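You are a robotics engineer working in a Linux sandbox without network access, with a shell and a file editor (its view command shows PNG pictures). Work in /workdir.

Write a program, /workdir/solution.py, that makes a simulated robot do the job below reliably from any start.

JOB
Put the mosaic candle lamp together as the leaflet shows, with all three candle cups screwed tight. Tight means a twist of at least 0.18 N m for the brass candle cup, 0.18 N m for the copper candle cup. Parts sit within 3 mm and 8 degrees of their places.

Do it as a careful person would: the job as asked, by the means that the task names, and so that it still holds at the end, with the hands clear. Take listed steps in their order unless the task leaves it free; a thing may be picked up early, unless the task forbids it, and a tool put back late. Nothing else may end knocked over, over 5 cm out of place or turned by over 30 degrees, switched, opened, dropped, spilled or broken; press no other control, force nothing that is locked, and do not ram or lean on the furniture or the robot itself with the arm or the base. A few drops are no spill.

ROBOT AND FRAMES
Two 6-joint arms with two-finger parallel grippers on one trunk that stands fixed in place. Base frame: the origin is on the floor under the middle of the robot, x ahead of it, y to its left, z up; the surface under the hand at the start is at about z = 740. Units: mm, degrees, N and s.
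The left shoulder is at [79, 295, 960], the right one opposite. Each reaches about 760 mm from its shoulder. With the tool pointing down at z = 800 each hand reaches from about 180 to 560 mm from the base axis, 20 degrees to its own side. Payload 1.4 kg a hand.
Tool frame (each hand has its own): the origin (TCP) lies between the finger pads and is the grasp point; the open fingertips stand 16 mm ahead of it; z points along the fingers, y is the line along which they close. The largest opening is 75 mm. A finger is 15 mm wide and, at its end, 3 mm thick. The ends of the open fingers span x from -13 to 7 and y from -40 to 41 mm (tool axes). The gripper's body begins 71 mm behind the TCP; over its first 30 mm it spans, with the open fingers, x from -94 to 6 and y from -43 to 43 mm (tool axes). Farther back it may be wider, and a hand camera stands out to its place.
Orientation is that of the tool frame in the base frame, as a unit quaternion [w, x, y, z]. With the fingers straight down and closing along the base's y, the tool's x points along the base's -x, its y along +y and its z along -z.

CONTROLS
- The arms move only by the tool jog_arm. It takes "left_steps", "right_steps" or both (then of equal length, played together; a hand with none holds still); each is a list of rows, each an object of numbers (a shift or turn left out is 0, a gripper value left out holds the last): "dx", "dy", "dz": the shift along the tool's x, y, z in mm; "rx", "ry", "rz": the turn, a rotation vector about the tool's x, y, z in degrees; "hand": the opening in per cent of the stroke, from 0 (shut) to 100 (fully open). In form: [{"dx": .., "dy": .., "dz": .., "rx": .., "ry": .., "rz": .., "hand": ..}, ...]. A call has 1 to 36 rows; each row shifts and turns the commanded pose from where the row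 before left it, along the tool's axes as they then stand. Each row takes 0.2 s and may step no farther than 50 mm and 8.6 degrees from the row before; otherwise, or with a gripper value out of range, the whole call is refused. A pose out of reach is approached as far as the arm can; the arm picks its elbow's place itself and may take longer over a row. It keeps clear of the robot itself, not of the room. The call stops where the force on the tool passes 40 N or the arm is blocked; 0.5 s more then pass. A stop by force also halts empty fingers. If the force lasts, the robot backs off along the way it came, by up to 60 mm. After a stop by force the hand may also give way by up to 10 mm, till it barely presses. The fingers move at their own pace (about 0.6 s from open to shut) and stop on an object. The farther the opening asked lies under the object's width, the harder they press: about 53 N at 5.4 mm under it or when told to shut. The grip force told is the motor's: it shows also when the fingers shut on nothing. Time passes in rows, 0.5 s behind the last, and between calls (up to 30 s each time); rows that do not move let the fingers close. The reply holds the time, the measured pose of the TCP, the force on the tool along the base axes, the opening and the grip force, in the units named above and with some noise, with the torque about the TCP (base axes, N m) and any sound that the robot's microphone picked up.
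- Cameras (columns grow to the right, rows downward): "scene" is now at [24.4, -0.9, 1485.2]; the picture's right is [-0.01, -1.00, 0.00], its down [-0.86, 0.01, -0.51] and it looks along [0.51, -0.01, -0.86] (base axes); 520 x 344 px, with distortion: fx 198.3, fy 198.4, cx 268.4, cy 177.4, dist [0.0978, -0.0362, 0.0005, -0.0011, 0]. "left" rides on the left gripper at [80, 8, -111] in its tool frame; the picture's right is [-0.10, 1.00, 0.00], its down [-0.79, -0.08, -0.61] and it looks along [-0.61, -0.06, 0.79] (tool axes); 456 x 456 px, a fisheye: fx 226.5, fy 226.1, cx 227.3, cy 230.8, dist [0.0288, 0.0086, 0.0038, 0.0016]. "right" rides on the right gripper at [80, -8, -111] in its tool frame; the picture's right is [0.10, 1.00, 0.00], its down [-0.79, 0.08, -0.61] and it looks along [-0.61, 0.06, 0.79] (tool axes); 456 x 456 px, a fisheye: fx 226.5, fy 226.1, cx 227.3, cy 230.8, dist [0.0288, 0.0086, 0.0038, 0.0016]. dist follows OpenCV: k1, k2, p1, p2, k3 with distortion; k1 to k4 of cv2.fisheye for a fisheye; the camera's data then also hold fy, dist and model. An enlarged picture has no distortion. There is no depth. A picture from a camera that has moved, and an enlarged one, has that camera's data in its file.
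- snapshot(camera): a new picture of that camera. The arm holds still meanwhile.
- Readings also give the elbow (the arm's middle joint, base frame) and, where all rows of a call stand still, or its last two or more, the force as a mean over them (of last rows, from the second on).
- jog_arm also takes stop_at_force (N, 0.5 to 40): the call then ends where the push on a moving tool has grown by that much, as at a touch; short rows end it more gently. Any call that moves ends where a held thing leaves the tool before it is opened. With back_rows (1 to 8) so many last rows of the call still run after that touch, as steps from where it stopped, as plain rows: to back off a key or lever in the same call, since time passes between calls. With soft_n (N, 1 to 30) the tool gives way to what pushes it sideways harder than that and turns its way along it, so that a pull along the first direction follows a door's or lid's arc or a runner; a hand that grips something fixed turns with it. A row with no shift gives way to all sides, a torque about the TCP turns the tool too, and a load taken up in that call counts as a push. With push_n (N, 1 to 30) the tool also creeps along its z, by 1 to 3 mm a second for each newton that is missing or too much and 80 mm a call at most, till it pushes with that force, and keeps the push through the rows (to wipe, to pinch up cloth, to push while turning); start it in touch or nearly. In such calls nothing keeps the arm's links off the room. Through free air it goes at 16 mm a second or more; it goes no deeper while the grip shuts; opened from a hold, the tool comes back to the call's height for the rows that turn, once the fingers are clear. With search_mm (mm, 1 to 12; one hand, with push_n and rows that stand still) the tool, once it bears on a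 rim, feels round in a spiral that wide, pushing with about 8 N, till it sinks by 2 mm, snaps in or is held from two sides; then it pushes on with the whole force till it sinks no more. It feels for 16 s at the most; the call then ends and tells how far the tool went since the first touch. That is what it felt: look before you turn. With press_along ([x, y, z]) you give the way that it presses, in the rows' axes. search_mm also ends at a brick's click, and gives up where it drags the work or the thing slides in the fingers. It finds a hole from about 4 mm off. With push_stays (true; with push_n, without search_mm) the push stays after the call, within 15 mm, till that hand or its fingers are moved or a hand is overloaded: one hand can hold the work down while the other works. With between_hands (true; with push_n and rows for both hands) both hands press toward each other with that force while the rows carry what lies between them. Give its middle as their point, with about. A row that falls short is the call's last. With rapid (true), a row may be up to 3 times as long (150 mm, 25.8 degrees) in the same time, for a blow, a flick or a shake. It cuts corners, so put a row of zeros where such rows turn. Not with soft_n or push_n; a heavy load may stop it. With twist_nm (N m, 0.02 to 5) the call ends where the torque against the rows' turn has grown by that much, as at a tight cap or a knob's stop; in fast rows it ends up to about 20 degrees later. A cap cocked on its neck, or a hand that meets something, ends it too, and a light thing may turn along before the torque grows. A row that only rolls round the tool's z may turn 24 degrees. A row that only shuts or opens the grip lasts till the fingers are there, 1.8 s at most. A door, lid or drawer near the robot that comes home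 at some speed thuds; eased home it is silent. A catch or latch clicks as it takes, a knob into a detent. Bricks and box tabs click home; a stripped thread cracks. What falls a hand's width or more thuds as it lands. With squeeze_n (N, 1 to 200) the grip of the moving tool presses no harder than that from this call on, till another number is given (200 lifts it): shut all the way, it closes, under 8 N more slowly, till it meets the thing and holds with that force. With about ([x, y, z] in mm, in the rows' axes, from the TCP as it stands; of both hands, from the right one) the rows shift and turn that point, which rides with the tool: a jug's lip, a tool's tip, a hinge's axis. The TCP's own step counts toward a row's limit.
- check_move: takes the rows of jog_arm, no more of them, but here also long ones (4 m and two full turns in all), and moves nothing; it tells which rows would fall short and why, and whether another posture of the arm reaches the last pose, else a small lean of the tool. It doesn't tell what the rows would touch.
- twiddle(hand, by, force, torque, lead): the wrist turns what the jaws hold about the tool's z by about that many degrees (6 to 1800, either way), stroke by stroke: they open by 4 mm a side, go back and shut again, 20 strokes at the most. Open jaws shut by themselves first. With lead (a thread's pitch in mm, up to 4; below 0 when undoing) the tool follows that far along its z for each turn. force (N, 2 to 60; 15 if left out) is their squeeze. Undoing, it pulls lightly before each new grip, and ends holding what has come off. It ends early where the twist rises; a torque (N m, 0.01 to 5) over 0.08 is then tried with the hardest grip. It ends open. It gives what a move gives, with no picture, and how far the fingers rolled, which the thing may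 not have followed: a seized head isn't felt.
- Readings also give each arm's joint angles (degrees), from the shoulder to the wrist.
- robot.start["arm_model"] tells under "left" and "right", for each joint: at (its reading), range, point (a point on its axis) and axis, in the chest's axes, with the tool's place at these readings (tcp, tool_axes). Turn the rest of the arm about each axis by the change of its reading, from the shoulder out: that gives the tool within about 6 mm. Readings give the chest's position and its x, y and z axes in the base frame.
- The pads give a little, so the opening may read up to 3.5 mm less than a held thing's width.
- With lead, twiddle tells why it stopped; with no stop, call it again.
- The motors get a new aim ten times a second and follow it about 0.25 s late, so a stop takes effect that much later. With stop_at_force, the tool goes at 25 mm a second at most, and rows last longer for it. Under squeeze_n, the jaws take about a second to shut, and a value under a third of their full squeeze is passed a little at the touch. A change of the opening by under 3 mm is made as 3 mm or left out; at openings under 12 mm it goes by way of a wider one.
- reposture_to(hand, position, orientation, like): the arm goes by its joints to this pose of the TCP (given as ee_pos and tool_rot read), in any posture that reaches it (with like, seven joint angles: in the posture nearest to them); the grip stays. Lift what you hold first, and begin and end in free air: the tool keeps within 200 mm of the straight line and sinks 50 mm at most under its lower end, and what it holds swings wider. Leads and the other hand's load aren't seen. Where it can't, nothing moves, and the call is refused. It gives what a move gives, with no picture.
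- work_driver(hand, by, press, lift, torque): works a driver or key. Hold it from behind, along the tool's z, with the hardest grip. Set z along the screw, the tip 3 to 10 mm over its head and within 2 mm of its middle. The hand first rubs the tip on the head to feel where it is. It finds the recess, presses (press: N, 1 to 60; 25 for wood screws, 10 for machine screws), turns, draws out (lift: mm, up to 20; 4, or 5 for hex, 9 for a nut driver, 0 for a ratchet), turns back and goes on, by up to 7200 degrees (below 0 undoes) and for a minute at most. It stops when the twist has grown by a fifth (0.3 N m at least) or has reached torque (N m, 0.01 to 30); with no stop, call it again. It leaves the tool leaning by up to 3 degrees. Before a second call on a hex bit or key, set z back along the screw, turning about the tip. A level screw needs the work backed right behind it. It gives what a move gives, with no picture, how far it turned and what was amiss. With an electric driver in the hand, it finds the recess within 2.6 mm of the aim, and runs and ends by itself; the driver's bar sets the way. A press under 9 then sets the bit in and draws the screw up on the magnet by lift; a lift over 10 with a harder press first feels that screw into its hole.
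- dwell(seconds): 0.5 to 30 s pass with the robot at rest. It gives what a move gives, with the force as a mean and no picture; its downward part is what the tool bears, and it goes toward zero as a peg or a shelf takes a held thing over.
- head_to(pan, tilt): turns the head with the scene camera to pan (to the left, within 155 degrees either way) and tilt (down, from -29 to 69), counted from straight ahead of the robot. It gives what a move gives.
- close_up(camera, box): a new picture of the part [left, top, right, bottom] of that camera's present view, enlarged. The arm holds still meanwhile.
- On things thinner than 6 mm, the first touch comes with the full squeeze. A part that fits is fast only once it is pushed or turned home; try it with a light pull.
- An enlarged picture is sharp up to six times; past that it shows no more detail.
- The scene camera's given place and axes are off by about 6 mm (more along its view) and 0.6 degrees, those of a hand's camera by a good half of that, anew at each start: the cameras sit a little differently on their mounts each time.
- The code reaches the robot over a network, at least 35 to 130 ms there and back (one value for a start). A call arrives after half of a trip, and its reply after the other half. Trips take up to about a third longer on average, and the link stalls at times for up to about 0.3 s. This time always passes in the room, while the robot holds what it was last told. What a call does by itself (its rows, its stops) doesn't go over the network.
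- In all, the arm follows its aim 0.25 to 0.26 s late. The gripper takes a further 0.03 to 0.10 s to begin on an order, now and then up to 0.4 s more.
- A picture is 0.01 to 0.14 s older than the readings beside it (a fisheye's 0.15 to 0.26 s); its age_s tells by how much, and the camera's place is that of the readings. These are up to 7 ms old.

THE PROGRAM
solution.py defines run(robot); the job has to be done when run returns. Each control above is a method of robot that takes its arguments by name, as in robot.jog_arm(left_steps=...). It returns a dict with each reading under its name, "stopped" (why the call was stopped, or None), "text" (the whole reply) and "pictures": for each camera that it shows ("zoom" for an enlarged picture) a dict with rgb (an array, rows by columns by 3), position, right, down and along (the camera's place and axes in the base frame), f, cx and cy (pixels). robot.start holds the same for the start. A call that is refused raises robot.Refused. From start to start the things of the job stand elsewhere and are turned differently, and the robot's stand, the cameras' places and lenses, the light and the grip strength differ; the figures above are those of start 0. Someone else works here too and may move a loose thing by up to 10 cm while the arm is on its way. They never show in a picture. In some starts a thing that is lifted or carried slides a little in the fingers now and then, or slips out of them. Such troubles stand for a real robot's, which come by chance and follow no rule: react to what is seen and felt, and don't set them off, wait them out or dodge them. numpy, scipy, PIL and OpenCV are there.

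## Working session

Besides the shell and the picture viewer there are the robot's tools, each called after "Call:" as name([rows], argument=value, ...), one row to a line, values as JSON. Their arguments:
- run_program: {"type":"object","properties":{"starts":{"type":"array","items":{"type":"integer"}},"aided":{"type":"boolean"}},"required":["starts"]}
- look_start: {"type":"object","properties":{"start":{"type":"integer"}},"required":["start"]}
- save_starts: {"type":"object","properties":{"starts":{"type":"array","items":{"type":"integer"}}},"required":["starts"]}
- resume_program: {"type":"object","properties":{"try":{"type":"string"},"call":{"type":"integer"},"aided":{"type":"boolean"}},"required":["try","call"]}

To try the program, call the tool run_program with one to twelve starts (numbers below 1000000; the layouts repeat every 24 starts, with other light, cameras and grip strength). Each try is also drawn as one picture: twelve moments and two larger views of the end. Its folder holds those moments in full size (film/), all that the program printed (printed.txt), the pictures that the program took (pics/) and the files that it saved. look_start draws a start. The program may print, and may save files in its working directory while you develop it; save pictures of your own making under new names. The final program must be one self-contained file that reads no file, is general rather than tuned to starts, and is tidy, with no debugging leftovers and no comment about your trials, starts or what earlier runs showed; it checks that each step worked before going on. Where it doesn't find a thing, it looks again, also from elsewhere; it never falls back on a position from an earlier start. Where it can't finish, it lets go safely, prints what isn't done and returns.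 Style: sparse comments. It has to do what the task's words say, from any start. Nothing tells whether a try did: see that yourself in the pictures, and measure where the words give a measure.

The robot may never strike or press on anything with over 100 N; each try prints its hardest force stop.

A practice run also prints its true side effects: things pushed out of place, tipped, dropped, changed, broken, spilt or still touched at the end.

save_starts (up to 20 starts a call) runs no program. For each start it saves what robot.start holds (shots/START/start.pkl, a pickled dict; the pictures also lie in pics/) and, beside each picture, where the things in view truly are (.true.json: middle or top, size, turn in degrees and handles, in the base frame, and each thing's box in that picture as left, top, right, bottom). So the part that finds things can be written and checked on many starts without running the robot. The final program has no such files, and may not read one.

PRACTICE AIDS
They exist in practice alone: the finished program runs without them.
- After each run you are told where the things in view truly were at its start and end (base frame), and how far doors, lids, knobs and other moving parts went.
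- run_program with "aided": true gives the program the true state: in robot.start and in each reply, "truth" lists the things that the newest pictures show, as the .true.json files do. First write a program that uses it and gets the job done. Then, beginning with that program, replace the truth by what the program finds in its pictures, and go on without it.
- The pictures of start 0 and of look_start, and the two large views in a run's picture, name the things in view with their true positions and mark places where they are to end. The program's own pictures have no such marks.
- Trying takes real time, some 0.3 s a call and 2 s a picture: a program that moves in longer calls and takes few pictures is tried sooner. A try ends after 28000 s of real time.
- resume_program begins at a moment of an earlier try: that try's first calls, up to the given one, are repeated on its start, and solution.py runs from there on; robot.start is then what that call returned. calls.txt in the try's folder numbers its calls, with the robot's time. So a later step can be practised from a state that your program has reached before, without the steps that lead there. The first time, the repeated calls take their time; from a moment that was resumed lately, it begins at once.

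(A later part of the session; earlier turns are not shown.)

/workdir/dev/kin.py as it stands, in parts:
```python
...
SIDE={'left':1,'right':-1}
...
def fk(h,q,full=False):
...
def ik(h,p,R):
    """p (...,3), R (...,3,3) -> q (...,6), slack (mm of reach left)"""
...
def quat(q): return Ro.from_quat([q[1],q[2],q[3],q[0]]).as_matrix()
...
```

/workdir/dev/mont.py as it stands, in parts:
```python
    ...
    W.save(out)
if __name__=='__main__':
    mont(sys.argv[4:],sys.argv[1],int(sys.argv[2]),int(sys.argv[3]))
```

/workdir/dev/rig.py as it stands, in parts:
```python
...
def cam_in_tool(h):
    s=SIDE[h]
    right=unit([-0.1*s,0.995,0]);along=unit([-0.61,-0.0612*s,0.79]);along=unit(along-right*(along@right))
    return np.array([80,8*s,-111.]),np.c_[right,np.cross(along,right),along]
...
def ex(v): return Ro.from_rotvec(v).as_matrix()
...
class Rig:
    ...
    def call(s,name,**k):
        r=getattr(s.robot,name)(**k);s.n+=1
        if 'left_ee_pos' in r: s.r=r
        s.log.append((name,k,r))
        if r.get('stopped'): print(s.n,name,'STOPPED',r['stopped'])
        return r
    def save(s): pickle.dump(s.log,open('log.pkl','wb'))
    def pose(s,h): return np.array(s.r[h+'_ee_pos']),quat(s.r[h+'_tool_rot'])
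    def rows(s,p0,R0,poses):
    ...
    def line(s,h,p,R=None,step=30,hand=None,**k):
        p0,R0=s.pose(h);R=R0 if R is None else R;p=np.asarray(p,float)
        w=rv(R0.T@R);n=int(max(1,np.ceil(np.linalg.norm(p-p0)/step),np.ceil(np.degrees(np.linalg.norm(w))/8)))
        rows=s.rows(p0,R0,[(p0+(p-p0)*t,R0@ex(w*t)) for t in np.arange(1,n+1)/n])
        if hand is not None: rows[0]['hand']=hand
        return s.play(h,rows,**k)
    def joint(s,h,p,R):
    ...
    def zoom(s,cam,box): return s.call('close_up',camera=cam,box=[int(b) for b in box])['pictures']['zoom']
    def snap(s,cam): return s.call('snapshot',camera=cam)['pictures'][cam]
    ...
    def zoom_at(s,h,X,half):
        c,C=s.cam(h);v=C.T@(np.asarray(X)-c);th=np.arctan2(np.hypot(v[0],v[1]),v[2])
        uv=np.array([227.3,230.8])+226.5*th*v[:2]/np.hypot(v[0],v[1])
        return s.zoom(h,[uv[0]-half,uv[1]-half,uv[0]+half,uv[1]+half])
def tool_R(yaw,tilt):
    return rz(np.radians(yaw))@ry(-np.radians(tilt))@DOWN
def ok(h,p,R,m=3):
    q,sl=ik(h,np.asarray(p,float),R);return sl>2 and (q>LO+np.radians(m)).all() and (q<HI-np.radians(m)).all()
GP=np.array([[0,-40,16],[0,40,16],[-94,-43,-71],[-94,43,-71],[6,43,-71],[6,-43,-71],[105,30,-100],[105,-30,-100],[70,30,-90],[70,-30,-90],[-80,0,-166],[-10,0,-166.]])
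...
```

View /tmp/a.png

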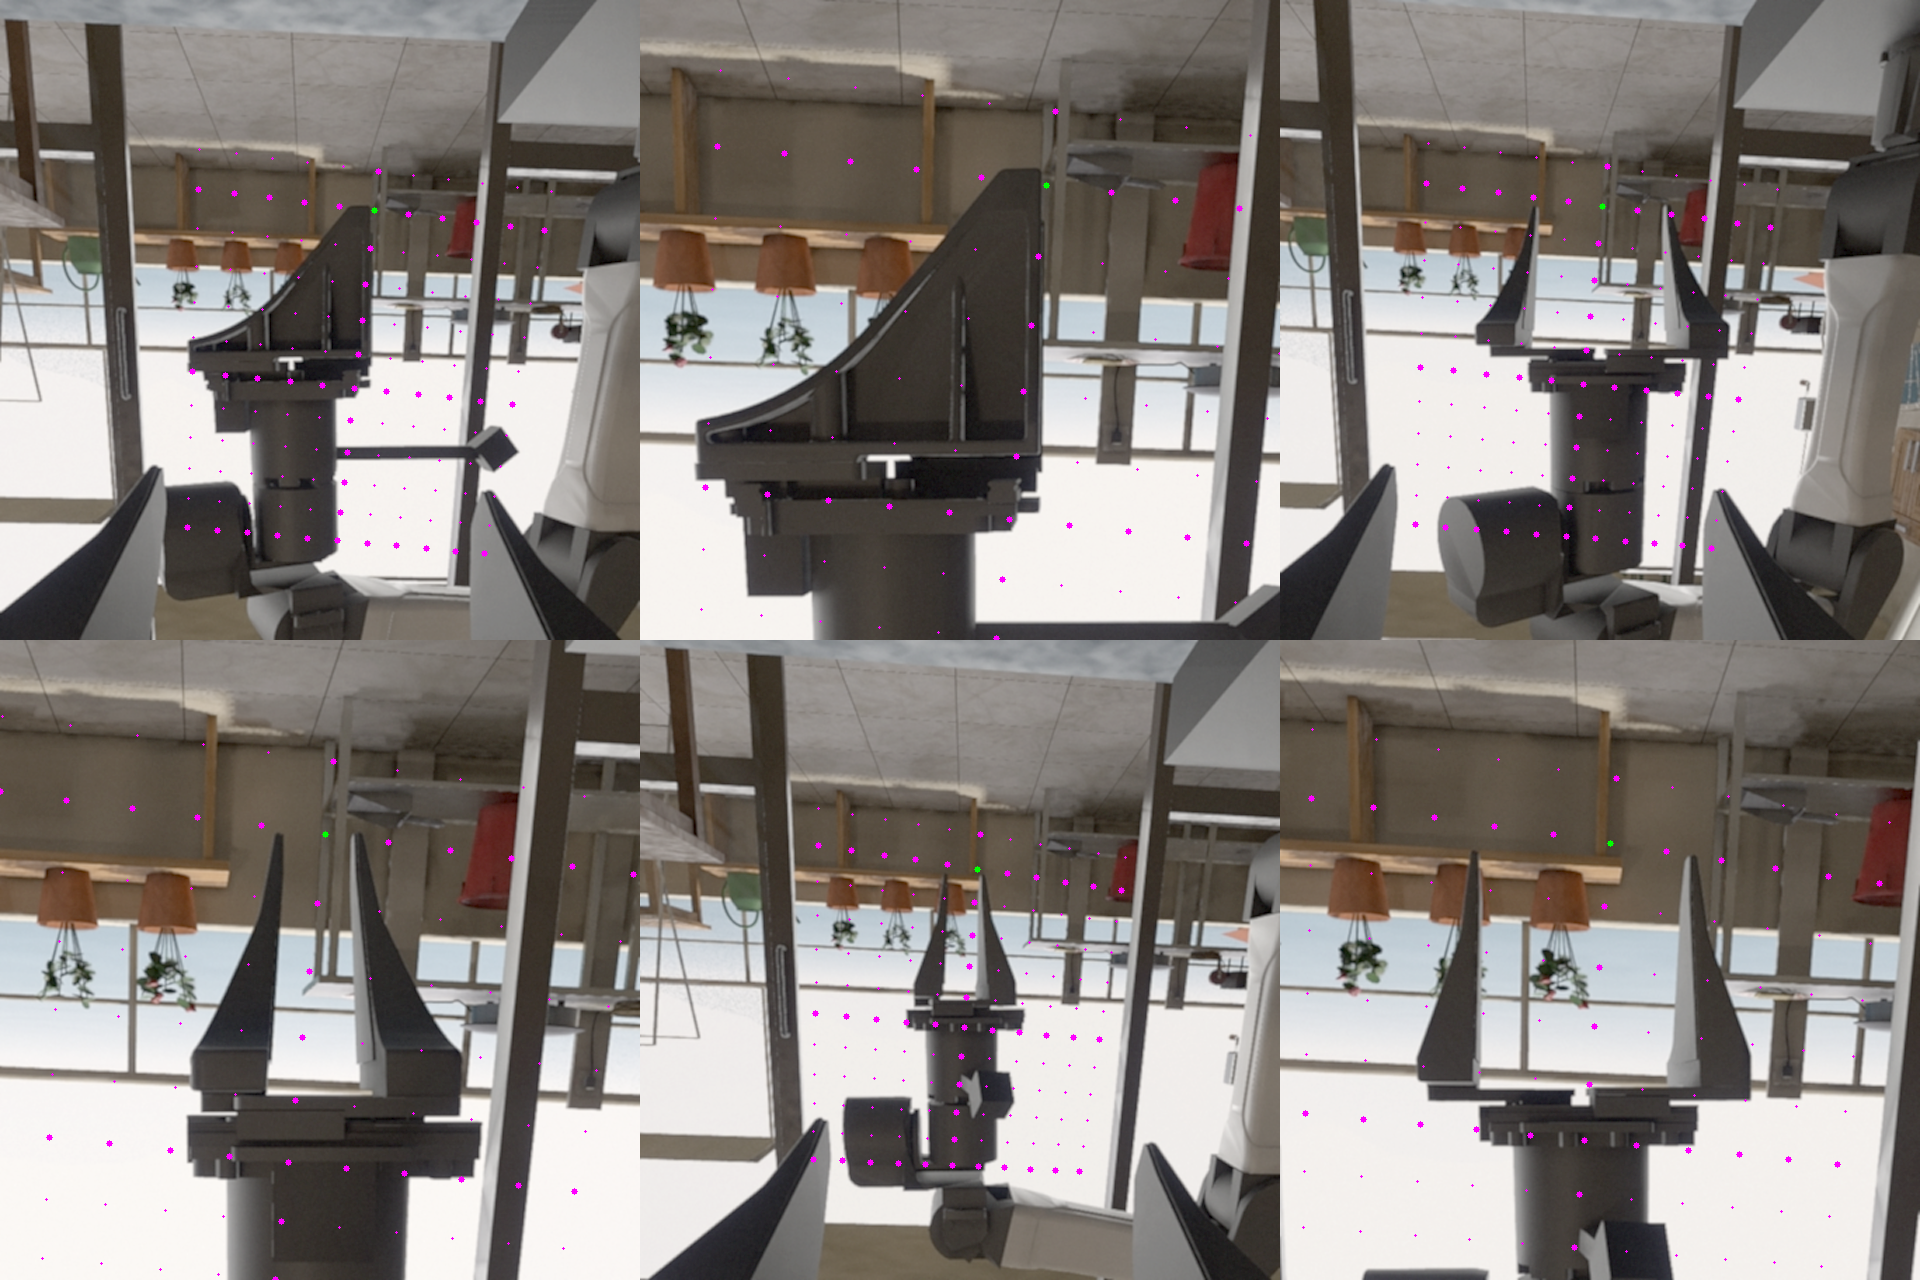

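View /tmp/b.png

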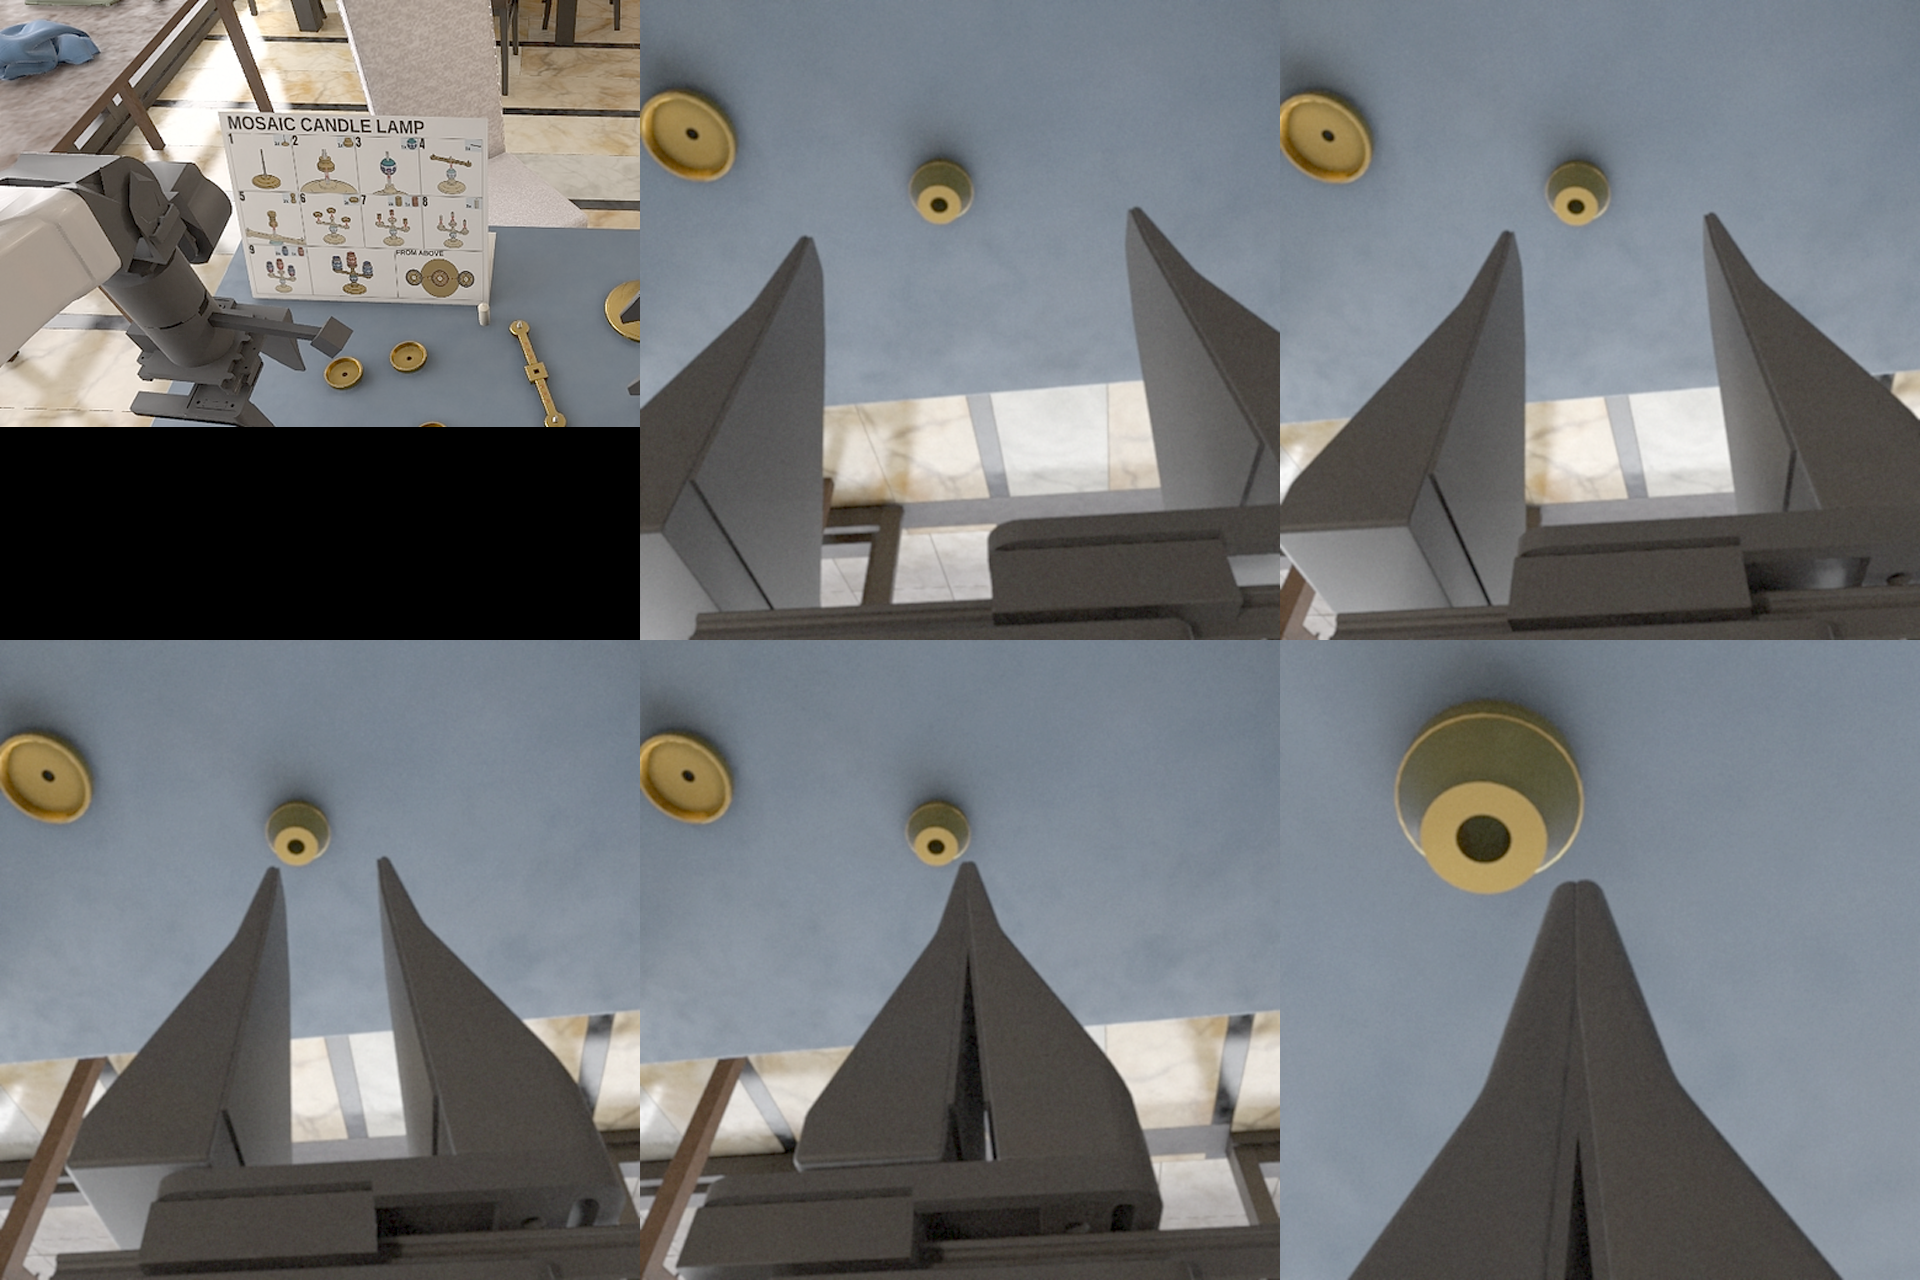

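```bash
cd /workdir; cat > solution.py <<'E'
import sys; sys.path.insert(0,'/workdir/dev')
from rig import *
def run(robot):
    g=Rig(robot);rng=np.random.default_rng(int(robot.start['left_ee_pos'][0]*10))
    T=robot.start['truth'];F=np.array([t['centre'] for t in T if t['name']=='lamp foot'][0],float)
    def free(h,q):
        p,R,J,_=fk(h,q,True);G=np.vstack([p+GP@R.T,p+np.array([[0,0,-35],[-50,0,-45],[40,0,-125]])@R.T,J[3:5]])
        return G[:,2].min()>850 and not ((np.linalg.norm(G[:,:2]-F[:2],axis=1)<85)&(G[:,2]<945)).any() and G[:,0].max()<610 and G[:,0].min()>170 and (G[:,1]*SIDE[h]).min()>-150
    def path(h,q1):
        q0=ik(h,*g.pose(h))[0];return all(free(h,q0+(q1-q0)*t) for t in np.linspace(.1,1,19))
    def park(h): g.joint(h,[230,480*SIDE[h],1050],tool_R(45*SIDE[h],0))
    try:
        g.line('left',g.pose('left')[0]+[0,0,40]);g.line('right',g.pose('right')[0]+[0,0,40])
        park('left');park('right');g.call('head_to',pan=0,tilt=58);g.snap('scene')
        w=g.snap('scene');f=w['f']
        for b in ([-.72,-.42,0.03,.08],[-.03,-.42,.72,.08],[-.8,-.05,0.02,.5],[-.02,-.05,.8,.5]):
            g.zoom('scene',np.array(b)*f+[w['cx'],w['cy']]*2)
        for h in SIDE:
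            n=0;tries=0
            while n<26 and tries<20000:
                tries+=1
                p=np.array([rng.uniform(220,600),SIDE[h]*rng.uniform(-80,450),rng.uniform(870,1020)]);R=tool_R(rng.uniform(-180,180),rng.uniform(-40,55))
                if not ok(h,p,R,5) or not path(h,ik(h,p,R)[0]): continue
                c,C=cam_in_tool(h);c=p+R@c;C=R@C;vis=[]
                for t in T:
                    v=C.T@(np.array(t['centre'])-c);d=np.linalg.norm(v)
                    if v[2]>.65*d and (v[1]<-.1*d or (v[1]<.1*d and abs(v[0])<.15*d)): vis.append((d,t))
                if len(vis)<5: continue
                g.joint(h,p,R);g.call('dwell',seconds=.5);g.snap(h);n+=1
                vis.sort(key=lambda a:a[0])
                for d,t in vis[:2]: g.zoom_at(h,t['centre'],max(38,226*(max(t['size'])*.6+20)/d))
            q=ik(h,np.array([230,480*SIDE[h],1050.]),tool_R(45*SIDE[h],0))[0]
            for k in range(3):
                if not path(h,q) and ok(h,g.pose(h)[0]+[0,0,40],g.pose(h)[1]): g.line(h,g.pose(h)[0]+[0,0,40])
            park(h)
    finally: g.save()
E
```

```text
(no output)
```

Call:
run_program(starts=[2,4,12,17], aided=true)

```text
start 2: the program crashed; ended at 2 s after 2 calls; force stops 0; side effects: none; picture: runs/007_start2/film.png
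truly, at the start (base frame, mm): lamp foot middle [500.0, 30.0, 826.0], turned -90.0 degrees; brass bell middle [505.0, 331.0, 753.0], turned -79.0 degrees; painted ball middle [394.0, 214.0, 762.0], turned -8.0 degrees; arm bar middle [720.0, -1.0, 752.0], turned -165.0 degrees; brass column middle [709.0, 90.0, 762.0], turned -47.0 degrees; drip pan middle [555.0, 182.0, 746.0], turned 157.0 degrees; short candle middle [600.0, -310.0, 761.0], turned 74.0 degrees; blue mosaic shade middle [343.0, -157.0, 780.0], turned -125.0 degrees; drip pan middle [309.0, 12.0, 746.0], turned -165.0 degrees; short candle middle [475.0, -345.0, 761.0], turned -171.0 degrees; blue mosaic shade middle [540.0, -201.0, 780.0], turned 1.0 degrees; drip pan middle [453.0, 428.0, 746.0], turned 7.0 degrees; short candle middle [333.0, -57.0, 761.0], turned -169.0 degrees; red mosaic shade middle [614.0, -110.0, 780.0], turned 75.0 degrees; brass candle cup middle [382.0, -49.0, 754.0], turned 16.0 degrees; brass candle cup middle [735.0, -125.0, 754.0], turned 39.0 degrees
truly, at the end (base frame, mm): lamp foot middle [500.0, 30.0, 826.0], turned -90.0 degrees; brass bell middle [505.0, 331.0, 753.0], turned -79.0 degrees; painted ball middle [394.0, 214.0, 762.0], turned -8.0 degrees; arm bar middle [720.0, -1.0, 752.0], turned -165.0 degrees; brass column middle [709.0, 90.0, 762.0], turned -47.0 degrees; drip pan middle [555.0, 182.0, 746.0], turned 157.0 degrees; short candle middle [600.0, -310.0, 761.0], turned 74.0 degrees; blue mosaic shade middle [343.0, -157.0, 780.0], turned -125.0 degrees; drip pan middle [309.0, 12.0, 746.0], turned -165.0 degrees; short candle middle [475.0, -345.0, 761.0], turned -171.0 degrees; blue mosaic shade middle [540.0, -201.0, 780.0], turned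 1.0 degrees; drip pan middle [453.0, 428.0, 746.0], turned 7.0 degrees; short candle middle [333.0, -57.0, 761.0], turned -169.0 degrees; red mosaic shade middle [614.0, -110.0, 780.0], turned 75.0 degrees; brass candle cup middle [382.0, -49.0, 754.0], turned 16.0 degrees; brass candle cup middle [735.0, -125.0, 754.0], turned 39.0 degrees
Traceback (most recent call last):
  File "solution.py", line 14, in run
    park('left');park('right');g.call('head_to',pan=0,tilt=58);g.snap('scene')
    ~~~~^^^^^^^^
  File "solution.py", line 11, in park
    def park(h): g.joint(h,[230,480*SIDE[h],1050],tool_R(45*SIDE[h],0))
                 ~~~~~~~^^^^^^^^^^^^^^^^^^^^^^^^^^^^^^^^^^^^^^^^^^^^^^^
  File "/workdir/dev/rig.py", line 40, in joint
    assert sl>0 and (q1>LO).all() and (q1<HI).all(),(np.degrees(q1),sl)
           ^^^^^^^^^^^^^^^^^^^^^^^^^^^^^^^^^^^^^^^^
AssertionError: (array([-46.39,   6.23,  81.93,  91.85,  90.  ,  -1.39]), np.float64(88.63026720084781))

start 4: the program crashed; ended at 2 s after 2 calls; force stops 0; side effects: none; picture: runs/007_start4/film.png
truly, at the start (base frame, mm): lamp foot middle [475.0, -76.0, 826.0], turned 7.0 degrees; brass bell middle [286.0, 381.0, 753.0], turned -37.0 degrees; painted ball middle [568.0, 309.0, 762.0], turned -14.0 degrees; arm bar middle [710.0, 36.0, 752.0], turned -79.0 degrees; brass column middle [431.0, 185.0, 762.0], turned -44.0 degrees; drip pan middle [420.0, 457.0, 746.0], turned -134.0 degrees; short candle middle [371.0, 87.0, 761.0], turned 34.0 degrees; blue mosaic shade middle [287.0, 23.0, 780.0], turned 14.0 degrees; drip pan middle [225.0, 135.0, 746.0], turned 104.0 degrees; short candle middle [594.0, -22.0, 761.0], turned 44.0 degrees; blue mosaic shade middle [552.0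, -259.0, 780.0], turned -91.0 degrees; drip pan middle [598.0, 448.0, 746.0], turned -12.0 degrees; short candle middle [406.0, -321.0, 761.0], turned -51.0 degrees; red mosaic shade middle [781.0, -153.0, 780.0], turned -112.0 degrees; brass candle cup middle [637.0, 39.0, 754.0], turned 118.0 degrees; brass candle cup middle [389.0, -215.0, 754.0], turned -69.0 degrees
truly, at the end (base frame, mm): lamp foot middle [475.0, -76.0, 826.0], turned 7.0 degrees; brass bell middle [286.0, 381.0, 753.0], turned -37.0 degrees; painted ball middle [568.0, 309.0, 762.0], turned -14.0 degrees; arm bar middle [710.0, 36.0, 752.0], turned -79.0 degrees; brass column middle [431.0, 185.0, 762.0], turned -44.0 degrees; drip pan middle [420.0, 457.0, 746.0], turned -134.0 degrees; short candle middle [371.0, 87.0, 761.0], turned 34.0 degrees; blue mosaic shade middle [287.0, 23.0, 780.0], turned 14.0 degrees; drip pan middle [225.0, 135.0, 746.0], turned 104.0 degrees; short candle middle [594.0, -22.0, 761.0], turned 44.0 degrees; blue mosaic shade middle [552.0, -259.0, 780.0], turned -91.0 degrees; drip pan middle [598.0, 448.0, 746.0], turned -12.0 degrees; short candle middle [406.0, -321.0, 761.0], turned -51.0 degrees; red mosaic shade middle [781.0, -153.0, 780.0], turned -112.0 degrees; brass candle cup middle [637.0, 39.0, 754.0], turned 118.0 degrees; brass candle cup middle [389.0, -215.0, 754.0], turned -69.0 degrees
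Traceback (most recent call last):
  File "solution.py", line 14, in run
    park('left');park('right');g.call('head_to',pan=0,tilt=58);g.snap('scene')
    ~~~~^^^^^^^^
  File "solution.py", line 11, in park
    def park(h): g.joint(h,[230,480*SIDE[h],1050],tool_R(45*SIDE[h],0))
                 ~~~~~~~^^^^^^^^^^^^^^^^^^^^^^^^^^^^^^^^^^^^^^^^^^^^^^^
  File "/workdir/dev/rig.py", line 40, in joint
    assert sl>0 and (q1>LO).all() and (q1<HI).all(),(np.degrees(q1),sl)
           ^^^^^^^^^^^^^^^^^^^^^^^^^^^^^^^^^^^^^^^^
AssertionError: (array([-46.39,   6.23,  81.93,  91.85,  90.  ,  -1.39]), np.float64(88.63026720084781))

start 12: the program crashed; ended at 2 s after 2 calls; force stops 0; side effects: none; picture: runs/007_start12/film.png
truly, at the start (base frame, mm): lamp foot middle [468.0, -16.0, 826.0], turned -172.0 degrees; brass bell middle [313.0, -78.0, 753.0], turned 78.0 degrees; painted ball middle [465.0, 241.0, 762.0], turned 11.0 degrees; arm bar middle [657.0, 146.0, 752.0], turned -93.0 degrees; brass column middle [604.0, 39.0, 762.0], turned 170.0 degrees; drip pan middle [478.0, 153.0, 746.0], turned 142.0 degrees; short candle middle [422.0, -235.0, 761.0], turned 27.0 degrees; blue mosaic shade middle [564.0, -469.0, 780.0], turned 95.0 degrees; drip pan middle [337.0, 185.0, 746.0], turned 119.0 degrees; short candle middle [627.0, -117.0, 761.0], turned 40.0 degrees; blue mosaic shade middle [718.0, -166.0, 780.0], turned 100.0 degrees; drip pan middle [440.0, 393.0, 746.0], turned -97.0 degrees; short candle middle [296.0, -231.0, 761.0], turned 1.0 degrees; red mosaic shade middle [713.0, -326.0, 780.0], turned 91.0 degrees; brass candle cup middle [570.0, -195.0, 754.0], turned 16.0 degrees; brass candle cup middle [488.0, -154.0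, 754.0], turned 175.0 degrees
truly, at the end (base frame, mm): lamp foot middle [468.0, -16.0, 826.0], turned -172.0 degrees; brass bell middle [313.0, -78.0, 753.0], turned 78.0 degrees; painted ball middle [465.0, 241.0, 762.0], turned 11.0 degrees; arm bar middle [657.0, 146.0, 752.0], turned -93.0 degrees; brass column middle [604.0, 39.0, 762.0], turned 170.0 degrees; drip pan middle [478.0, 153.0, 746.0], turned 142.0 degrees; short candle middle [422.0, -235.0, 761.0], turned 27.0 degrees; blue mosaic shade middle [564.0, -469.0, 780.0], turned 95.0 degrees; drip pan middle [337.0, 185.0, 746.0], turned 119.0 degrees; short candle middle [627.0, -117.0, 761.0], turned 40.0 degrees; blue mosaic shade middle [718.0, -166.0, 780.0], turned 100.0 degrees; drip pan middle [440.0, 393.0, 746.0], turned -97.0 degrees; short candle middle [296.0, -231.0, 761.0], turned 1.0 degrees; red mosaic shade middle [713.0, -326.0, 780.0], turned 91.0 degrees; brass candle cup middle [570.0, -195.0, 754.0], turned 16.0 degrees; brass candle cup middle [488.0, -154.0, 754.0], turned 175.0 degrees
Traceback (most recent call last):
  File "solution.py", line 14, in run
    park('left');park('right');g.call('head_to',pan=0,tilt=58);g.snap('scene')
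    ~~~~^^^^^^^^
  File "solution.py", line 11, in park
    def park(h): g.joint(h,[230,480*SIDE[h],1050],tool_R(45*SIDE[h],0))
                 ~~~~~~~^^^^^^^^^^^^^^^^^^^^^^^^^^^^^^^^^^^^^^^^^^^^^^^
  File "/workdir/dev/rig.py", line 40, in joint
    assert sl>0 and (q1>LO).all() and (q1<HI).all(),(np.degrees(q1),sl)
           ^^^^^^^^^^^^^^^^^^^^^^^^^^^^^^^^^^^^^^^^
AssertionError: (array([-46.39,   6.23,  81.93,  91.85,  90.  ,  -1.39]), np.float64(88.63026720084781))

start 17: the program crashed; ended at 2 s after 2 calls; force stops 0; side effects: none; picture: runs/007_start17/film.png
truly, at the start (base frame, mm): lamp foot middle [500.0, -74.0, 826.0], turned -93.0 degrees; brass bell middle [375.0, 22.0, 753.0], turned -63.0 degrees; painted ball middle [500.0, 92.0, 762.0], turned -41.0 degrees; arm bar middle [633.0, 172.0, 752.0], turned -100.0 degrees; brass column middle [610.0, -38.0, 762.0], turned -20.0 degrees; drip pan middle [245.0, 184.0, 746.0], turned -18.0 degrees; short candle middle [512.0, -530.0, 761.0], turned -173.0 degrees; blue mosaic shade middle [724.0, -63.0, 780.0], turned -125.0 degrees; drip pan middle [395.0, 188.0, 746.0], turned 33.0 degrees; short candle middle [447.0, -239.0, 761.0], turned -25.0 degrees; blue mosaic shade middle [568.0, -278.0, 780.0], turned -10.0 degrees; drip pan middle [545.0, 353.0, 746.0], turned -14.0 degrees; short candle middle [609.0, -178.0, 761.0], turned 159.0 degrees; red mosaic shade middle [517.0, -418.0, 780.0], turned -62.0 degrees; brass candle cup middle [330.0, -201.0, 754.0], turned -20.0 degrees; brass candle cup middle [360.0, -134.0, 754.0], turned -150.0 degrees
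truly, at the end (base frame, mm): lamp foot middle [500.0, -74.0, 826.0], turned -93.0 degrees; brass bell middle [375.0, 22.0, 753.0], turned -63.0 degrees; painted ball middle [500.0, 92.0, 762.0], turned -41.0 degrees; arm bar middle [633.0, 172.0, 752.0], turned -100.0 degrees; brass column middle [610.0, -38.0, 762.0], turned -20.0 degrees; drip pan middle [245.0, 184.0, 746.0], turned -18.0 degrees; short candle middle [512.0, -530.0, 761.0], turned -173.0 degrees; blue mosaic shade middle [724.0, -63.0, 780.0], turned -125.0 degrees; drip pan middle [395.0, 188.0, 746.0], turned 33.0 degrees; short candle middle [447.0, -239.0, 761.0], turned -25.0 degrees; blue mosaic shade middle [568.0, -278.0, 780.0], turned -10.0 degrees; drip pan middle [545.0, 353.0, 746.0], turned -14.0 degrees; short candle middle [609.0, -178.0, 761.0], turned 159.0 degrees; red mosaic shade middle [517.0, -418.0, 780.0], turned -62.0 degrees; brass candle cup middle [330.0, -201.0, 754.0], turned -20.0 degrees; brass candle cup middle [360.0, -134.0, 754.0], turned -150.0 degrees
Traceback (most recent call last):
  File "solution.py", line 14, in run
    park('left');park('right');g.call('head_to',pan=0,tilt=58);g.snap('scene')
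    ~~~~^^^^^^^^
  File "solution.py", line 11, in park
    def park(h): g.joint(h,[230,480*SIDE[h],1050],tool_R(45*SIDE[h],0))
                 ~~~~~~~^^^^^^^^^^^^^^^^^^^^^^^^^^^^^^^^^^^^^^^^^^^^^^^
  File "/workdir/dev/rig.py", line 40, in joint
    assert sl>0 and (q1>LO).all() and (q1<HI).all(),(np.degrees(q1),sl)
           ^^^^^^^^^^^^^^^^^^^^^^^^^^^^^^^^^^^^^^^^
AssertionError: (array([-46.39,   6.23,  81.93,  91.85,  90.  ,  -1.39]), np.float64(88.63026720084781))
```

```bash
cd /workdir; sed -i 's/tool_R(45\*SIDE\[h\],0)/tool_R(45*SIDE[h],20)/g' solution.py
cat > dev/mock.py <<'E'
import sys,pickle,json,runpy,copy,os
sys.path.insert(0,'/workdir/dev')
from rig import *
class Mock:
    class Refused(Exception): pass
    def __init__(s,n):
        s.start=pickle.load(open(f'/workdir/shots/{n}/start.pkl','rb'));s.start['truth']=json.load(open(f'/workdir/shots/{n}/pics/000_scene.true.json'))['things']
        s.r={k:v for k,v in s.start.items() if k!='pictures'};s.calls=0
    def reply(s): s.calls+=1;return copy.deepcopy(s.r)
    def jog_arm(s,**k):
        for h in SIDE:
            p,R=np.array(s.r[h+'_ee_pos']),quat(s.r[h+'_tool_rot'])
            for w in k.get(h+'_steps',[]):
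                d=[w.get(a,0) for a in ('dx','dy','dz')];t=[w.get(a,0) for a in ('rx','ry','rz')]
                assert np.linalg.norm(d)<=50 and (np.linalg.norm(t)<=8.6 or k.get('rapid') or (t[0]==t[1]==0 and abs(t[2])<=24))
                p=p+R@d;R=R@ex(np.radians(t))
                if not ok(h,p,R,0): print('mock: unreachable',h,p)
                if 'hand' in w: s.r[h+'_finger_gap']=.75*w['hand']
            s.r[h+'_ee_pos']=list(p);x=Ro.from_matrix(R).as_quat();s.r[h+'_tool_rot']=[x[3],*x[:3]]
        return s.reply()
    def snapshot(s,camera): s.calls+=1;return dict(pictures={camera:s.start['pictures'][camera]},truth=s.start['truth'])
    def close_up(s,camera,box): s.calls+=1;return dict(pictures={'zoom':s.start['pictures'][camera]},truth=s.start['truth'])
    def __getattr__(s,n): return lambda **k:s.reply()
if __name__=='__main__':
    os.chdir('/tmp')
    for n in sys.argv[1:]:
        m=Mock(int(n));runpy.run_path('/workdir/solution.py')['run'](m);print(n,m.calls)
E
python3 dev/mock.py 2 4 12 17
```

```text
2 15
4 15
mock: unreachable left [ 264.3   76.6 1030.2]
mock: unreachable left [ 264.3   76.6 1050.2]
mock: unreachable left [ 286.59  106.71 1051.64]
mock: unreachable left [ 304.75  138.95 1052.8 ]
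mock: unreachable left [ 318.59  172.76 1053.7 ]
12 15
17 15
```

```bash
cd /workdir; sed -i 's/G\[:,0\].min()>170/not ((G[:,0]<170)\&(G[:,2]<1000)).any() and G[:,0].min()>100/; s/^        g.line(.left.,g.pose(.left.)\[0\]+\[0,0,40\]).*/        for h in SIDE: g.line(h,np.r_[g.pose(h)[0][:2],1005])/' solution.py; python3 dev/mock.py 2 4 12 17
```

```text
2 273
4 273
12 273
17 273
```

Call:
run_program(starts=[2,4,17], aided=true)

```text
start 2: the program crashed; ended at 41 s after 55 calls; force stops 0; side effects: none; picture: runs/008_start2/film.png
truly, at the start (base frame, mm): lamp foot middle [500.0, 30.0, 826.0], turned -90.0 degrees; brass bell middle [505.0, 331.0, 753.0], turned -79.0 degrees; painted ball middle [394.0, 214.0, 762.0], turned -8.0 degrees; arm bar middle [720.0, -1.0, 752.0], turned -165.0 degrees; brass column middle [709.0, 90.0, 762.0], turned -47.0 degrees; drip pan middle [555.0, 182.0, 746.0], turned 157.0 degrees; short candle middle [600.0, -310.0, 761.0], turned 74.0 degrees; blue mosaic shade middle [343.0, -157.0, 780.0], turned -125.0 degrees; drip pan middle [309.0, 12.0, 746.0], turned -165.0 degrees; short candle middle [475.0, -345.0, 761.0], turned -171.0 degrees; blue mosaic shade middle [540.0, -201.0, 780.0], turned 1.0 degrees; drip pan middle [453.0, 428.0, 746.0], turned 7.0 degrees; short candle middle [333.0, -57.0, 761.0], turned -169.0 degrees; red mosaic shade middle [614.0, -110.0, 780.0], turned 75.0 degrees; brass candle cup middle [382.0, -49.0, 754.0], turned 16.0 degrees; brass candle cup middle [735.0, -125.0, 754.0], turned 39.0 degrees
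truly, at the end (base frame, mm): lamp foot middle [500.0, 30.0, 826.0], turned -90.0 degrees; painted ball middle [394.0, 214.0, 762.0], turned -8.0 degrees; arm bar middle [720.0, -1.0, 752.0], turned -165.0 degrees; brass column middle [709.0, 90.0, 762.0], turned -47.0 degrees; drip pan middle [555.0, 182.0, 746.0], turned 157.0 degrees; short candle middle [600.0, -310.0, 761.0], turned 74.0 degrees; blue mosaic shade middle [343.0, -157.0, 780.0], turned -125.0 degrees; drip pan middle [309.0, 12.0, 746.0], turned -165.0 degrees; short candle middle [475.0, -345.0, 761.0], turned -171.0 degrees; blue mosaic shade middle [540.0, -201.0, 780.0], turned 1.0 degrees; short candle middle [333.0, -57.0, 761.0], turned -169.0 degrees; red mosaic shade middle [614.0, -110.0, 780.0], turned 75.0 degrees; brass candle cup middle [382.0, -49.0, 754.0], turned 16.0 degrees; brass candle cup middle [735.0, -125.0, 754.0], turned 39.0 degrees; copper candle cup middle [543.0, -265.0, 754.0], turned 166.0 degrees
Traceback (most recent call last):
  File "solution.py", line 31, in run
    for d,t in vis[:2]: g.zoom_at(h,t['centre'],max(38,226*(max(t['size'])*.6+20)/d))
                        ~~~~~~~~~^^^^^^^^^^^^^^^^^^^^^^^^^^^^^^^^^^^^^^^^^^^^^^^^^^^^
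  File "/workdir/dev/rig.py", line 58, in zoom_at
    return s.zoom(h,[uv[0]-half,uv[1]-half,uv[0]+half,uv[1]+half])
           ~~~~~~^^^^^^^^^^^^^^^^^^^^^^^^^^^^^^^^^^^^^^^^^^^^^^^^^
  File "/workdir/dev/rig.py", line 51, in zoom
    def zoom(s,cam,box): return s.call('close_up',camera=cam,box=[int(b) for b in box])['pictures']['zoom']
                                ~~~~~~^^^^^^^^^^^^^^^^^^^^^^^^^^^^^^^^^^^^^^^^^^^^^^^^^
  File "/workdir/dev/rig.py", line 16, in call
    r=getattr(s.robot,name)(**k);s.n+=1
Refused: -5 is not a number from 0 to 456

start 4: the program crashed; ended at 64 s after 80 calls; force stops 0; side effects: none; picture: runs/008_start4/film.png
truly, at the start (base frame, mm): lamp foot middle [475.0, -76.0, 826.0], turned 7.0 degrees; brass bell middle [286.0, 381.0, 753.0], turned -37.0 degrees; painted ball middle [568.0, 309.0, 762.0], turned -14.0 degrees; arm bar middle [710.0, 36.0, 752.0], turned -79.0 degrees; brass column middle [431.0, 185.0, 762.0], turned -44.0 degrees; drip pan middle [420.0, 457.0, 746.0], turned -134.0 degrees; short candle middle [371.0, 87.0, 761.0], turned 34.0 degrees; blue mosaic shade middle [287.0, 23.0, 780.0], turned 14.0 degrees; drip pan middle [225.0, 135.0, 746.0], turned 104.0 degrees; short candle middle [594.0, -22.0, 761.0], turned 44.0 degrees; blue mosaic shade middle [552.0, -259.0, 780.0], turned -91.0 degrees; drip pan middle [598.0, 448.0, 746.0], turned -12.0 degrees; short candle middle [406.0, -321.0, 761.0], turned -51.0 degrees; red mosaic shade middle [781.0, -153.0, 780.0], turned -112.0 degrees; brass candle cup middle [637.0, 39.0, 754.0], turned 118.0 degrees; brass candle cup middle [389.0, -215.0, 754.0], turned -69.0 degrees
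truly, at the end (base frame, mm): lamp foot middle [475.0, -76.0, 826.0], turned 7.0 degrees; brass bell middle [286.0, 381.0, 753.0], turned -37.0 degrees; painted ball middle [568.0, 309.0, 762.0], turned -14.0 degrees; arm bar middle [710.0, 36.0, 752.0], turned -79.0 degrees; brass column middle [431.0, 185.0, 762.0], turned -44.0 degrees; drip pan middle [420.0, 457.0, 746.0], turned -134.0 degrees; short candle middle [371.0, 87.0, 761.0], turned 34.0 degrees; blue mosaic shade middle [287.0, 23.0, 780.0], turned 14.0 degrees; drip pan middle [225.0, 135.0, 746.0], turned 104.0 degrees; short candle middle [594.0, -22.0, 761.0], turned 44.0 degrees; blue mosaic shade middle [552.0, -259.0, 780.0], turned -91.0 degrees; drip pan middle [598.0, 448.0, 746.0], turned -12.0 degrees; short candle middle [406.0, -321.0, 761.0], turned -51.0 degrees; red mosaic shade middle [781.0, -153.0, 780.0], turned -112.0 degrees; brass candle cup middle [637.0, 39.0, 754.0], turned 118.0 degrees; brass candle cup middle [389.0, -215.0, 754.0], turned -69.0 degrees
Traceback (most recent call last):
  File "solution.py", line 31, in run
    for d,t in vis[:2]: g.zoom_at(h,t['centre'],max(38,226*(max(t['size'])*.6+20)/d))
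                        ~~~~~~~~~^^^^^^^^^^^^^^^^^^^^^^^^^^^^^^^^^^^^^^^^^^^^^^^^^^^^
  File "/workdir/dev/rig.py", line 58, in zoom_at
    return s.zoom(h,[uv[0]-half,uv[1]-half,uv[0]+half,uv[1]+half])
           ~~~~~~^^^^^^^^^^^^^^^^^^^^^^^^^^^^^^^^^^^^^^^^^^^^^^^^^
  File "/workdir/dev/rig.py", line 51, in zoom
    def zoom(s,cam,box): return s.call('close_up',camera=cam,box=[int(b) for b in box])['pictures']['zoom']
                                ~~~~~~^^^^^^^^^^^^^^^^^^^^^^^^^^^^^^^^^^^^^^^^^^^^^^^^^
  File "/workdir/dev/rig.py", line 16, in call
    r=getattr(s.robot,name)(**k);s.n+=1
Refused: -4 is not a number from 0 to 456

start 17: the program crashed; ended at 122 s after 136 calls; force stops 0; side effects: none; picture: runs/008_start17/film.png
truly, at the start (base frame, mm): lamp foot middle [500.0, -74.0, 826.0], turned -93.0 degrees; brass bell middle [375.0, 22.0, 753.0], turned -63.0 degrees; painted ball middle [500.0, 92.0, 762.0], turned -41.0 degrees; arm bar middle [633.0, 172.0, 752.0], turned -100.0 degrees; brass column middle [610.0, -38.0, 762.0], turned -20.0 degrees; drip pan middle [245.0, 184.0, 746.0], turned -18.0 degrees; short candle middle [512.0, -530.0, 761.0], turned -173.0 degrees; blue mosaic shade middle [724.0, -63.0, 780.0], turned -125.0 degrees; drip pan middle [395.0, 188.0, 746.0], turned 33.0 degrees; short candle middle [447.0, -239.0, 761.0], turned -25.0 degrees; blue mosaic shade middle [568.0, -278.0, 780.0], turned -10.0 degrees; drip pan middle [545.0, 353.0, 746.0], turned -14.0 degrees; short candle middle [609.0, -178.0, 761.0], turned 159.0 degrees; red mosaic shade middle [517.0, -418.0, 780.0], turned -62.0 degrees; brass candle cup middle [330.0, -201.0, 754.0], turned -20.0 degrees; brass candle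 cup middle [360.0, -134.0, 754.0], turned -150.0 degrees
truly, at the end (base frame, mm): lamp foot middle [500.0, -74.0, 826.0], turned -93.0 degrees; brass bell middle [375.0, 22.0, 753.0], turned -63.0 degrees; painted ball middle [500.0, 92.0, 762.0], turned -41.0 degrees; arm bar middle [633.0, 172.0, 752.0], turned -100.0 degrees; brass column middle [610.0, -38.0, 762.0], turned -20.0 degrees; drip pan middle [245.0, 184.0, 746.0], turned -18.0 degrees; short candle middle [512.0, -530.0, 761.0], turned -173.0 degrees; blue mosaic shade middle [724.0, -63.0, 780.0], turned -125.0 degrees; drip pan middle [395.0, 188.0, 746.0], turned 33.0 degrees; short candle middle [447.0, -239.0, 761.0], turned -25.0 degrees; blue mosaic shade middle [568.0, -278.0, 780.0], turned -10.0 degrees; drip pan middle [545.0, 353.0, 746.0], turned -14.0 degrees; short candle middle [609.0, -178.0, 761.0], turned 159.0 degrees; red mosaic shade middle [517.0, -418.0, 780.0], turned -62.0 degrees; brass candle cup middle [330.0, -201.0, 754.0], turned -20.0 degrees; brass candle cup middle [360.0, -134.0, 754.0], turned -150.0 degrees
Traceback (most recent call last):
  File "solution.py", line 31, in run
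    for d,t in vis[:2]: g.zoom_at(h,t['centre'],max(38,226*(max(t['size'])*.6+20)/d))
                        ~~~~~~~~~^^^^^^^^^^^^^^^^^^^^^^^^^^^^^^^^^^^^^^^^^^^^^^^^^^^^
  File "/workdir/dev/rig.py", line 58, in zoom_at
    return s.zoom(h,[uv[0]-half,uv[1]-half,uv[0]+half,uv[1]+half])
           ~~~~~~^^^^^^^^^^^^^^^^^^^^^^^^^^^^^^^^^^^^^^^^^^^^^^^^^
  File "/workdir/dev/rig.py", line 51, in zoom
    def zoom(s,cam,box): return s.call('close_up',camera=cam,box=[int(b) for b in box])['pictures']['zoom']
                                ~~~~~~^^^^^^^^^^^^^^^^^^^^^^^^^^^^^^^^^^^^^^^^^^^^^^^^^
  File "/workdir/dev/rig.py", line 16, in call
    r=getattr(s.robot,name)(**k);s.n+=1
Refused: -33 is not a number from 0 to 456
```

```bash
ls /workdir/runs
```

```text
002_start1
003_start1
004_start1
005_start3
006_start1
007_start12
007_start17
007_start2
007_start4
008_start17
008_start2
008_start4
```

```bash
cd /workdir; sed -i 's/        return s.zoom(h,\[uv\[0\]-half/        half=min(half,150);uv=np.clip(uv,half+1,455-half)\n&/' dev/rig.py; tail -32 dev/rig.py | head -8; python3 dev/mock.py 4
```

```text
    def zoom(s,cam,box): return s.call('close_up',camera=cam,box=[int(b) for b in box])['pictures']['zoom']
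    def snap(s,cam): return s.call('snapshot',camera=cam)['pictures'][cam]
    def cam(s,h):
        p,R=s.pose(h);c,C=cam_in_tool(h);return p+R@c,R@C
    def zoom_at(s,h,X,half):
        c,C=s.cam(h);v=C.T@(np.asarray(X)-c);th=np.arctan2(np.hypot(v[0],v[1]),v[2])
        uv=np.array([227.3,230.8])+226.5*th*v[:2]/np.hypot(v[0],v[1])
        half=min(half,150);uv=np.clip(uv,half+1,455-half)
4 273
```

Call:
run_program(starts=[4,17], aided=true)

```text
start 4: the program ran to its end; ended at 218 s after 273 calls; force stops 0; side effects: none; picture: runs/009_start4/film.png
truly, at the start (base frame, mm): lamp foot middle [475.0, -76.0, 826.0], turned 7.0 degrees; brass bell middle [286.0, 381.0, 753.0], turned -37.0 degrees; painted ball middle [568.0, 309.0, 762.0], turned -14.0 degrees; arm bar middle [710.0, 36.0, 752.0], turned -79.0 degrees; brass column middle [431.0, 185.0, 762.0], turned -44.0 degrees; drip pan middle [420.0, 457.0, 746.0], turned -134.0 degrees; short candle middle [371.0, 87.0, 761.0], turned 34.0 degrees; blue mosaic shade middle [287.0, 23.0, 780.0], turned 14.0 degrees; drip pan middle [225.0, 135.0, 746.0], turned 104.0 degrees; short candle middle [594.0, -22.0, 761.0], turned 44.0 degrees; blue mosaic shade middle [552.0, -259.0, 780.0], turned -91.0 degrees; drip pan middle [598.0, 448.0, 746.0], turned -12.0 degrees; short candle middle [406.0, -321.0, 761.0], turned -51.0 degrees; red mosaic shade middle [781.0, -153.0, 780.0], turned -112.0 degrees; brass candle cup middle [637.0, 39.0, 754.0], turned 118.0 degrees; brass candle cup middle [389.0, -215.0, 754.0], turned -69.0 degrees
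truly, at the end (base frame, mm): lamp foot middle [475.0, -76.0, 826.0], turned 7.0 degrees; brass bell middle [286.0, 381.0, 753.0], turned -37.0 degrees; painted ball middle [568.0, 309.0, 762.0], turned -14.0 degrees; arm bar middle [710.0, 36.0, 752.0], turned -79.0 degrees; brass column middle [431.0, 185.0, 762.0], turned -44.0 degrees; drip pan middle [420.0, 457.0, 746.0], turned -134.0 degrees; short candle middle [371.0, 87.0, 761.0], turned 34.0 degrees; blue mosaic shade middle [287.0, 23.0, 780.0], turned 14.0 degrees; drip pan middle [225.0, 135.0, 746.0], turned 104.0 degrees; short candle middle [594.0, -22.0, 761.0], turned 44.0 degrees; blue mosaic shade middle [552.0, -259.0, 780.0], turned -91.0 degrees; drip pan middle [598.0, 448.0, 746.0], turned -12.0 degrees; short candle middle [406.0, -321.0, 761.0], turned -51.0 degrees; red mosaic shade middle [781.0, -153.0, 780.0], turned -112.0 degrees; brass candle cup middle [637.0, 39.0, 754.0], turned 118.0 degrees; brass candle cup middle [389.0, -215.0, 754.0], turned -69.0 degrees

start 17: the program ran to its end; ended at 262 s after 273 calls; force stops 0; side effects: none; picture: runs/009_start17/film.png
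truly, at the start (base frame, mm): lamp foot middle [500.0, -74.0, 826.0], turned -93.0 degrees; brass bell middle [375.0, 22.0, 753.0], turned -63.0 degrees; painted ball middle [500.0, 92.0, 762.0], turned -41.0 degrees; arm bar middle [633.0, 172.0, 752.0], turned -100.0 degrees; brass column middle [610.0, -38.0, 762.0], turned -20.0 degrees; drip pan middle [245.0, 184.0, 746.0], turned -18.0 degrees; short candle middle [512.0, -530.0, 761.0], turned -173.0 degrees; blue mosaic shade middle [724.0, -63.0, 780.0], turned -125.0 degrees; drip pan middle [395.0, 188.0, 746.0], turned 33.0 degrees; short candle middle [447.0, -239.0, 761.0], turned -25.0 degrees; blue mosaic shade middle [568.0, -278.0, 780.0], turned -10.0 degrees; drip pan middle [545.0, 353.0, 746.0], turned -14.0 degrees; short candle middle [609.0, -178.0, 761.0], turned 159.0 degrees; red mosaic shade middle [517.0, -418.0, 780.0], turned -62.0 degrees; brass candle cup middle [330.0, -201.0, 754.0], turned -20.0 degrees; brass candle cup middle [360.0, -134.0, 754.0], turned -150.0 degrees
truly, at the end (base frame, mm): lamp foot middle [500.0, -74.0, 826.0], turned -93.0 degrees; brass bell middle [375.0, 22.0, 753.0], turned -63.0 degrees; painted ball middle [500.0, 92.0, 762.0], turned -41.0 degrees; arm bar middle [633.0, 172.0, 752.0], turned -100.0 degrees; brass column middle [610.0, -38.0, 762.0], turned -20.0 degrees; drip pan middle [245.0, 184.0, 746.0], turned -18.0 degrees; short candle middle [512.0, -530.0, 761.0], turned -173.0 degrees; blue mosaic shade middle [724.0, -63.0, 780.0], turned -125.0 degrees; drip pan middle [395.0, 188.0, 746.0], turned 33.0 degrees; short candle middle [447.0, -239.0, 761.0], turned -25.0 degrees; blue mosaic shade middle [568.0, -278.0,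 780.0], turned -10.0 degrees; drip pan middle [545.0, 353.0, 746.0], turned -14.0 degrees; short candle middle [609.0, -178.0, 761.0], turned 159.0 degrees; red mosaic shade middle [517.0, -418.0, 780.0], turned -62.0 degrees; brass candle cup middle [330.0, -201.0, 754.0], turned -20.0 degrees; brass candle cup middle [360.0, -134.0, 754.0], turned -150.0 degrees
```

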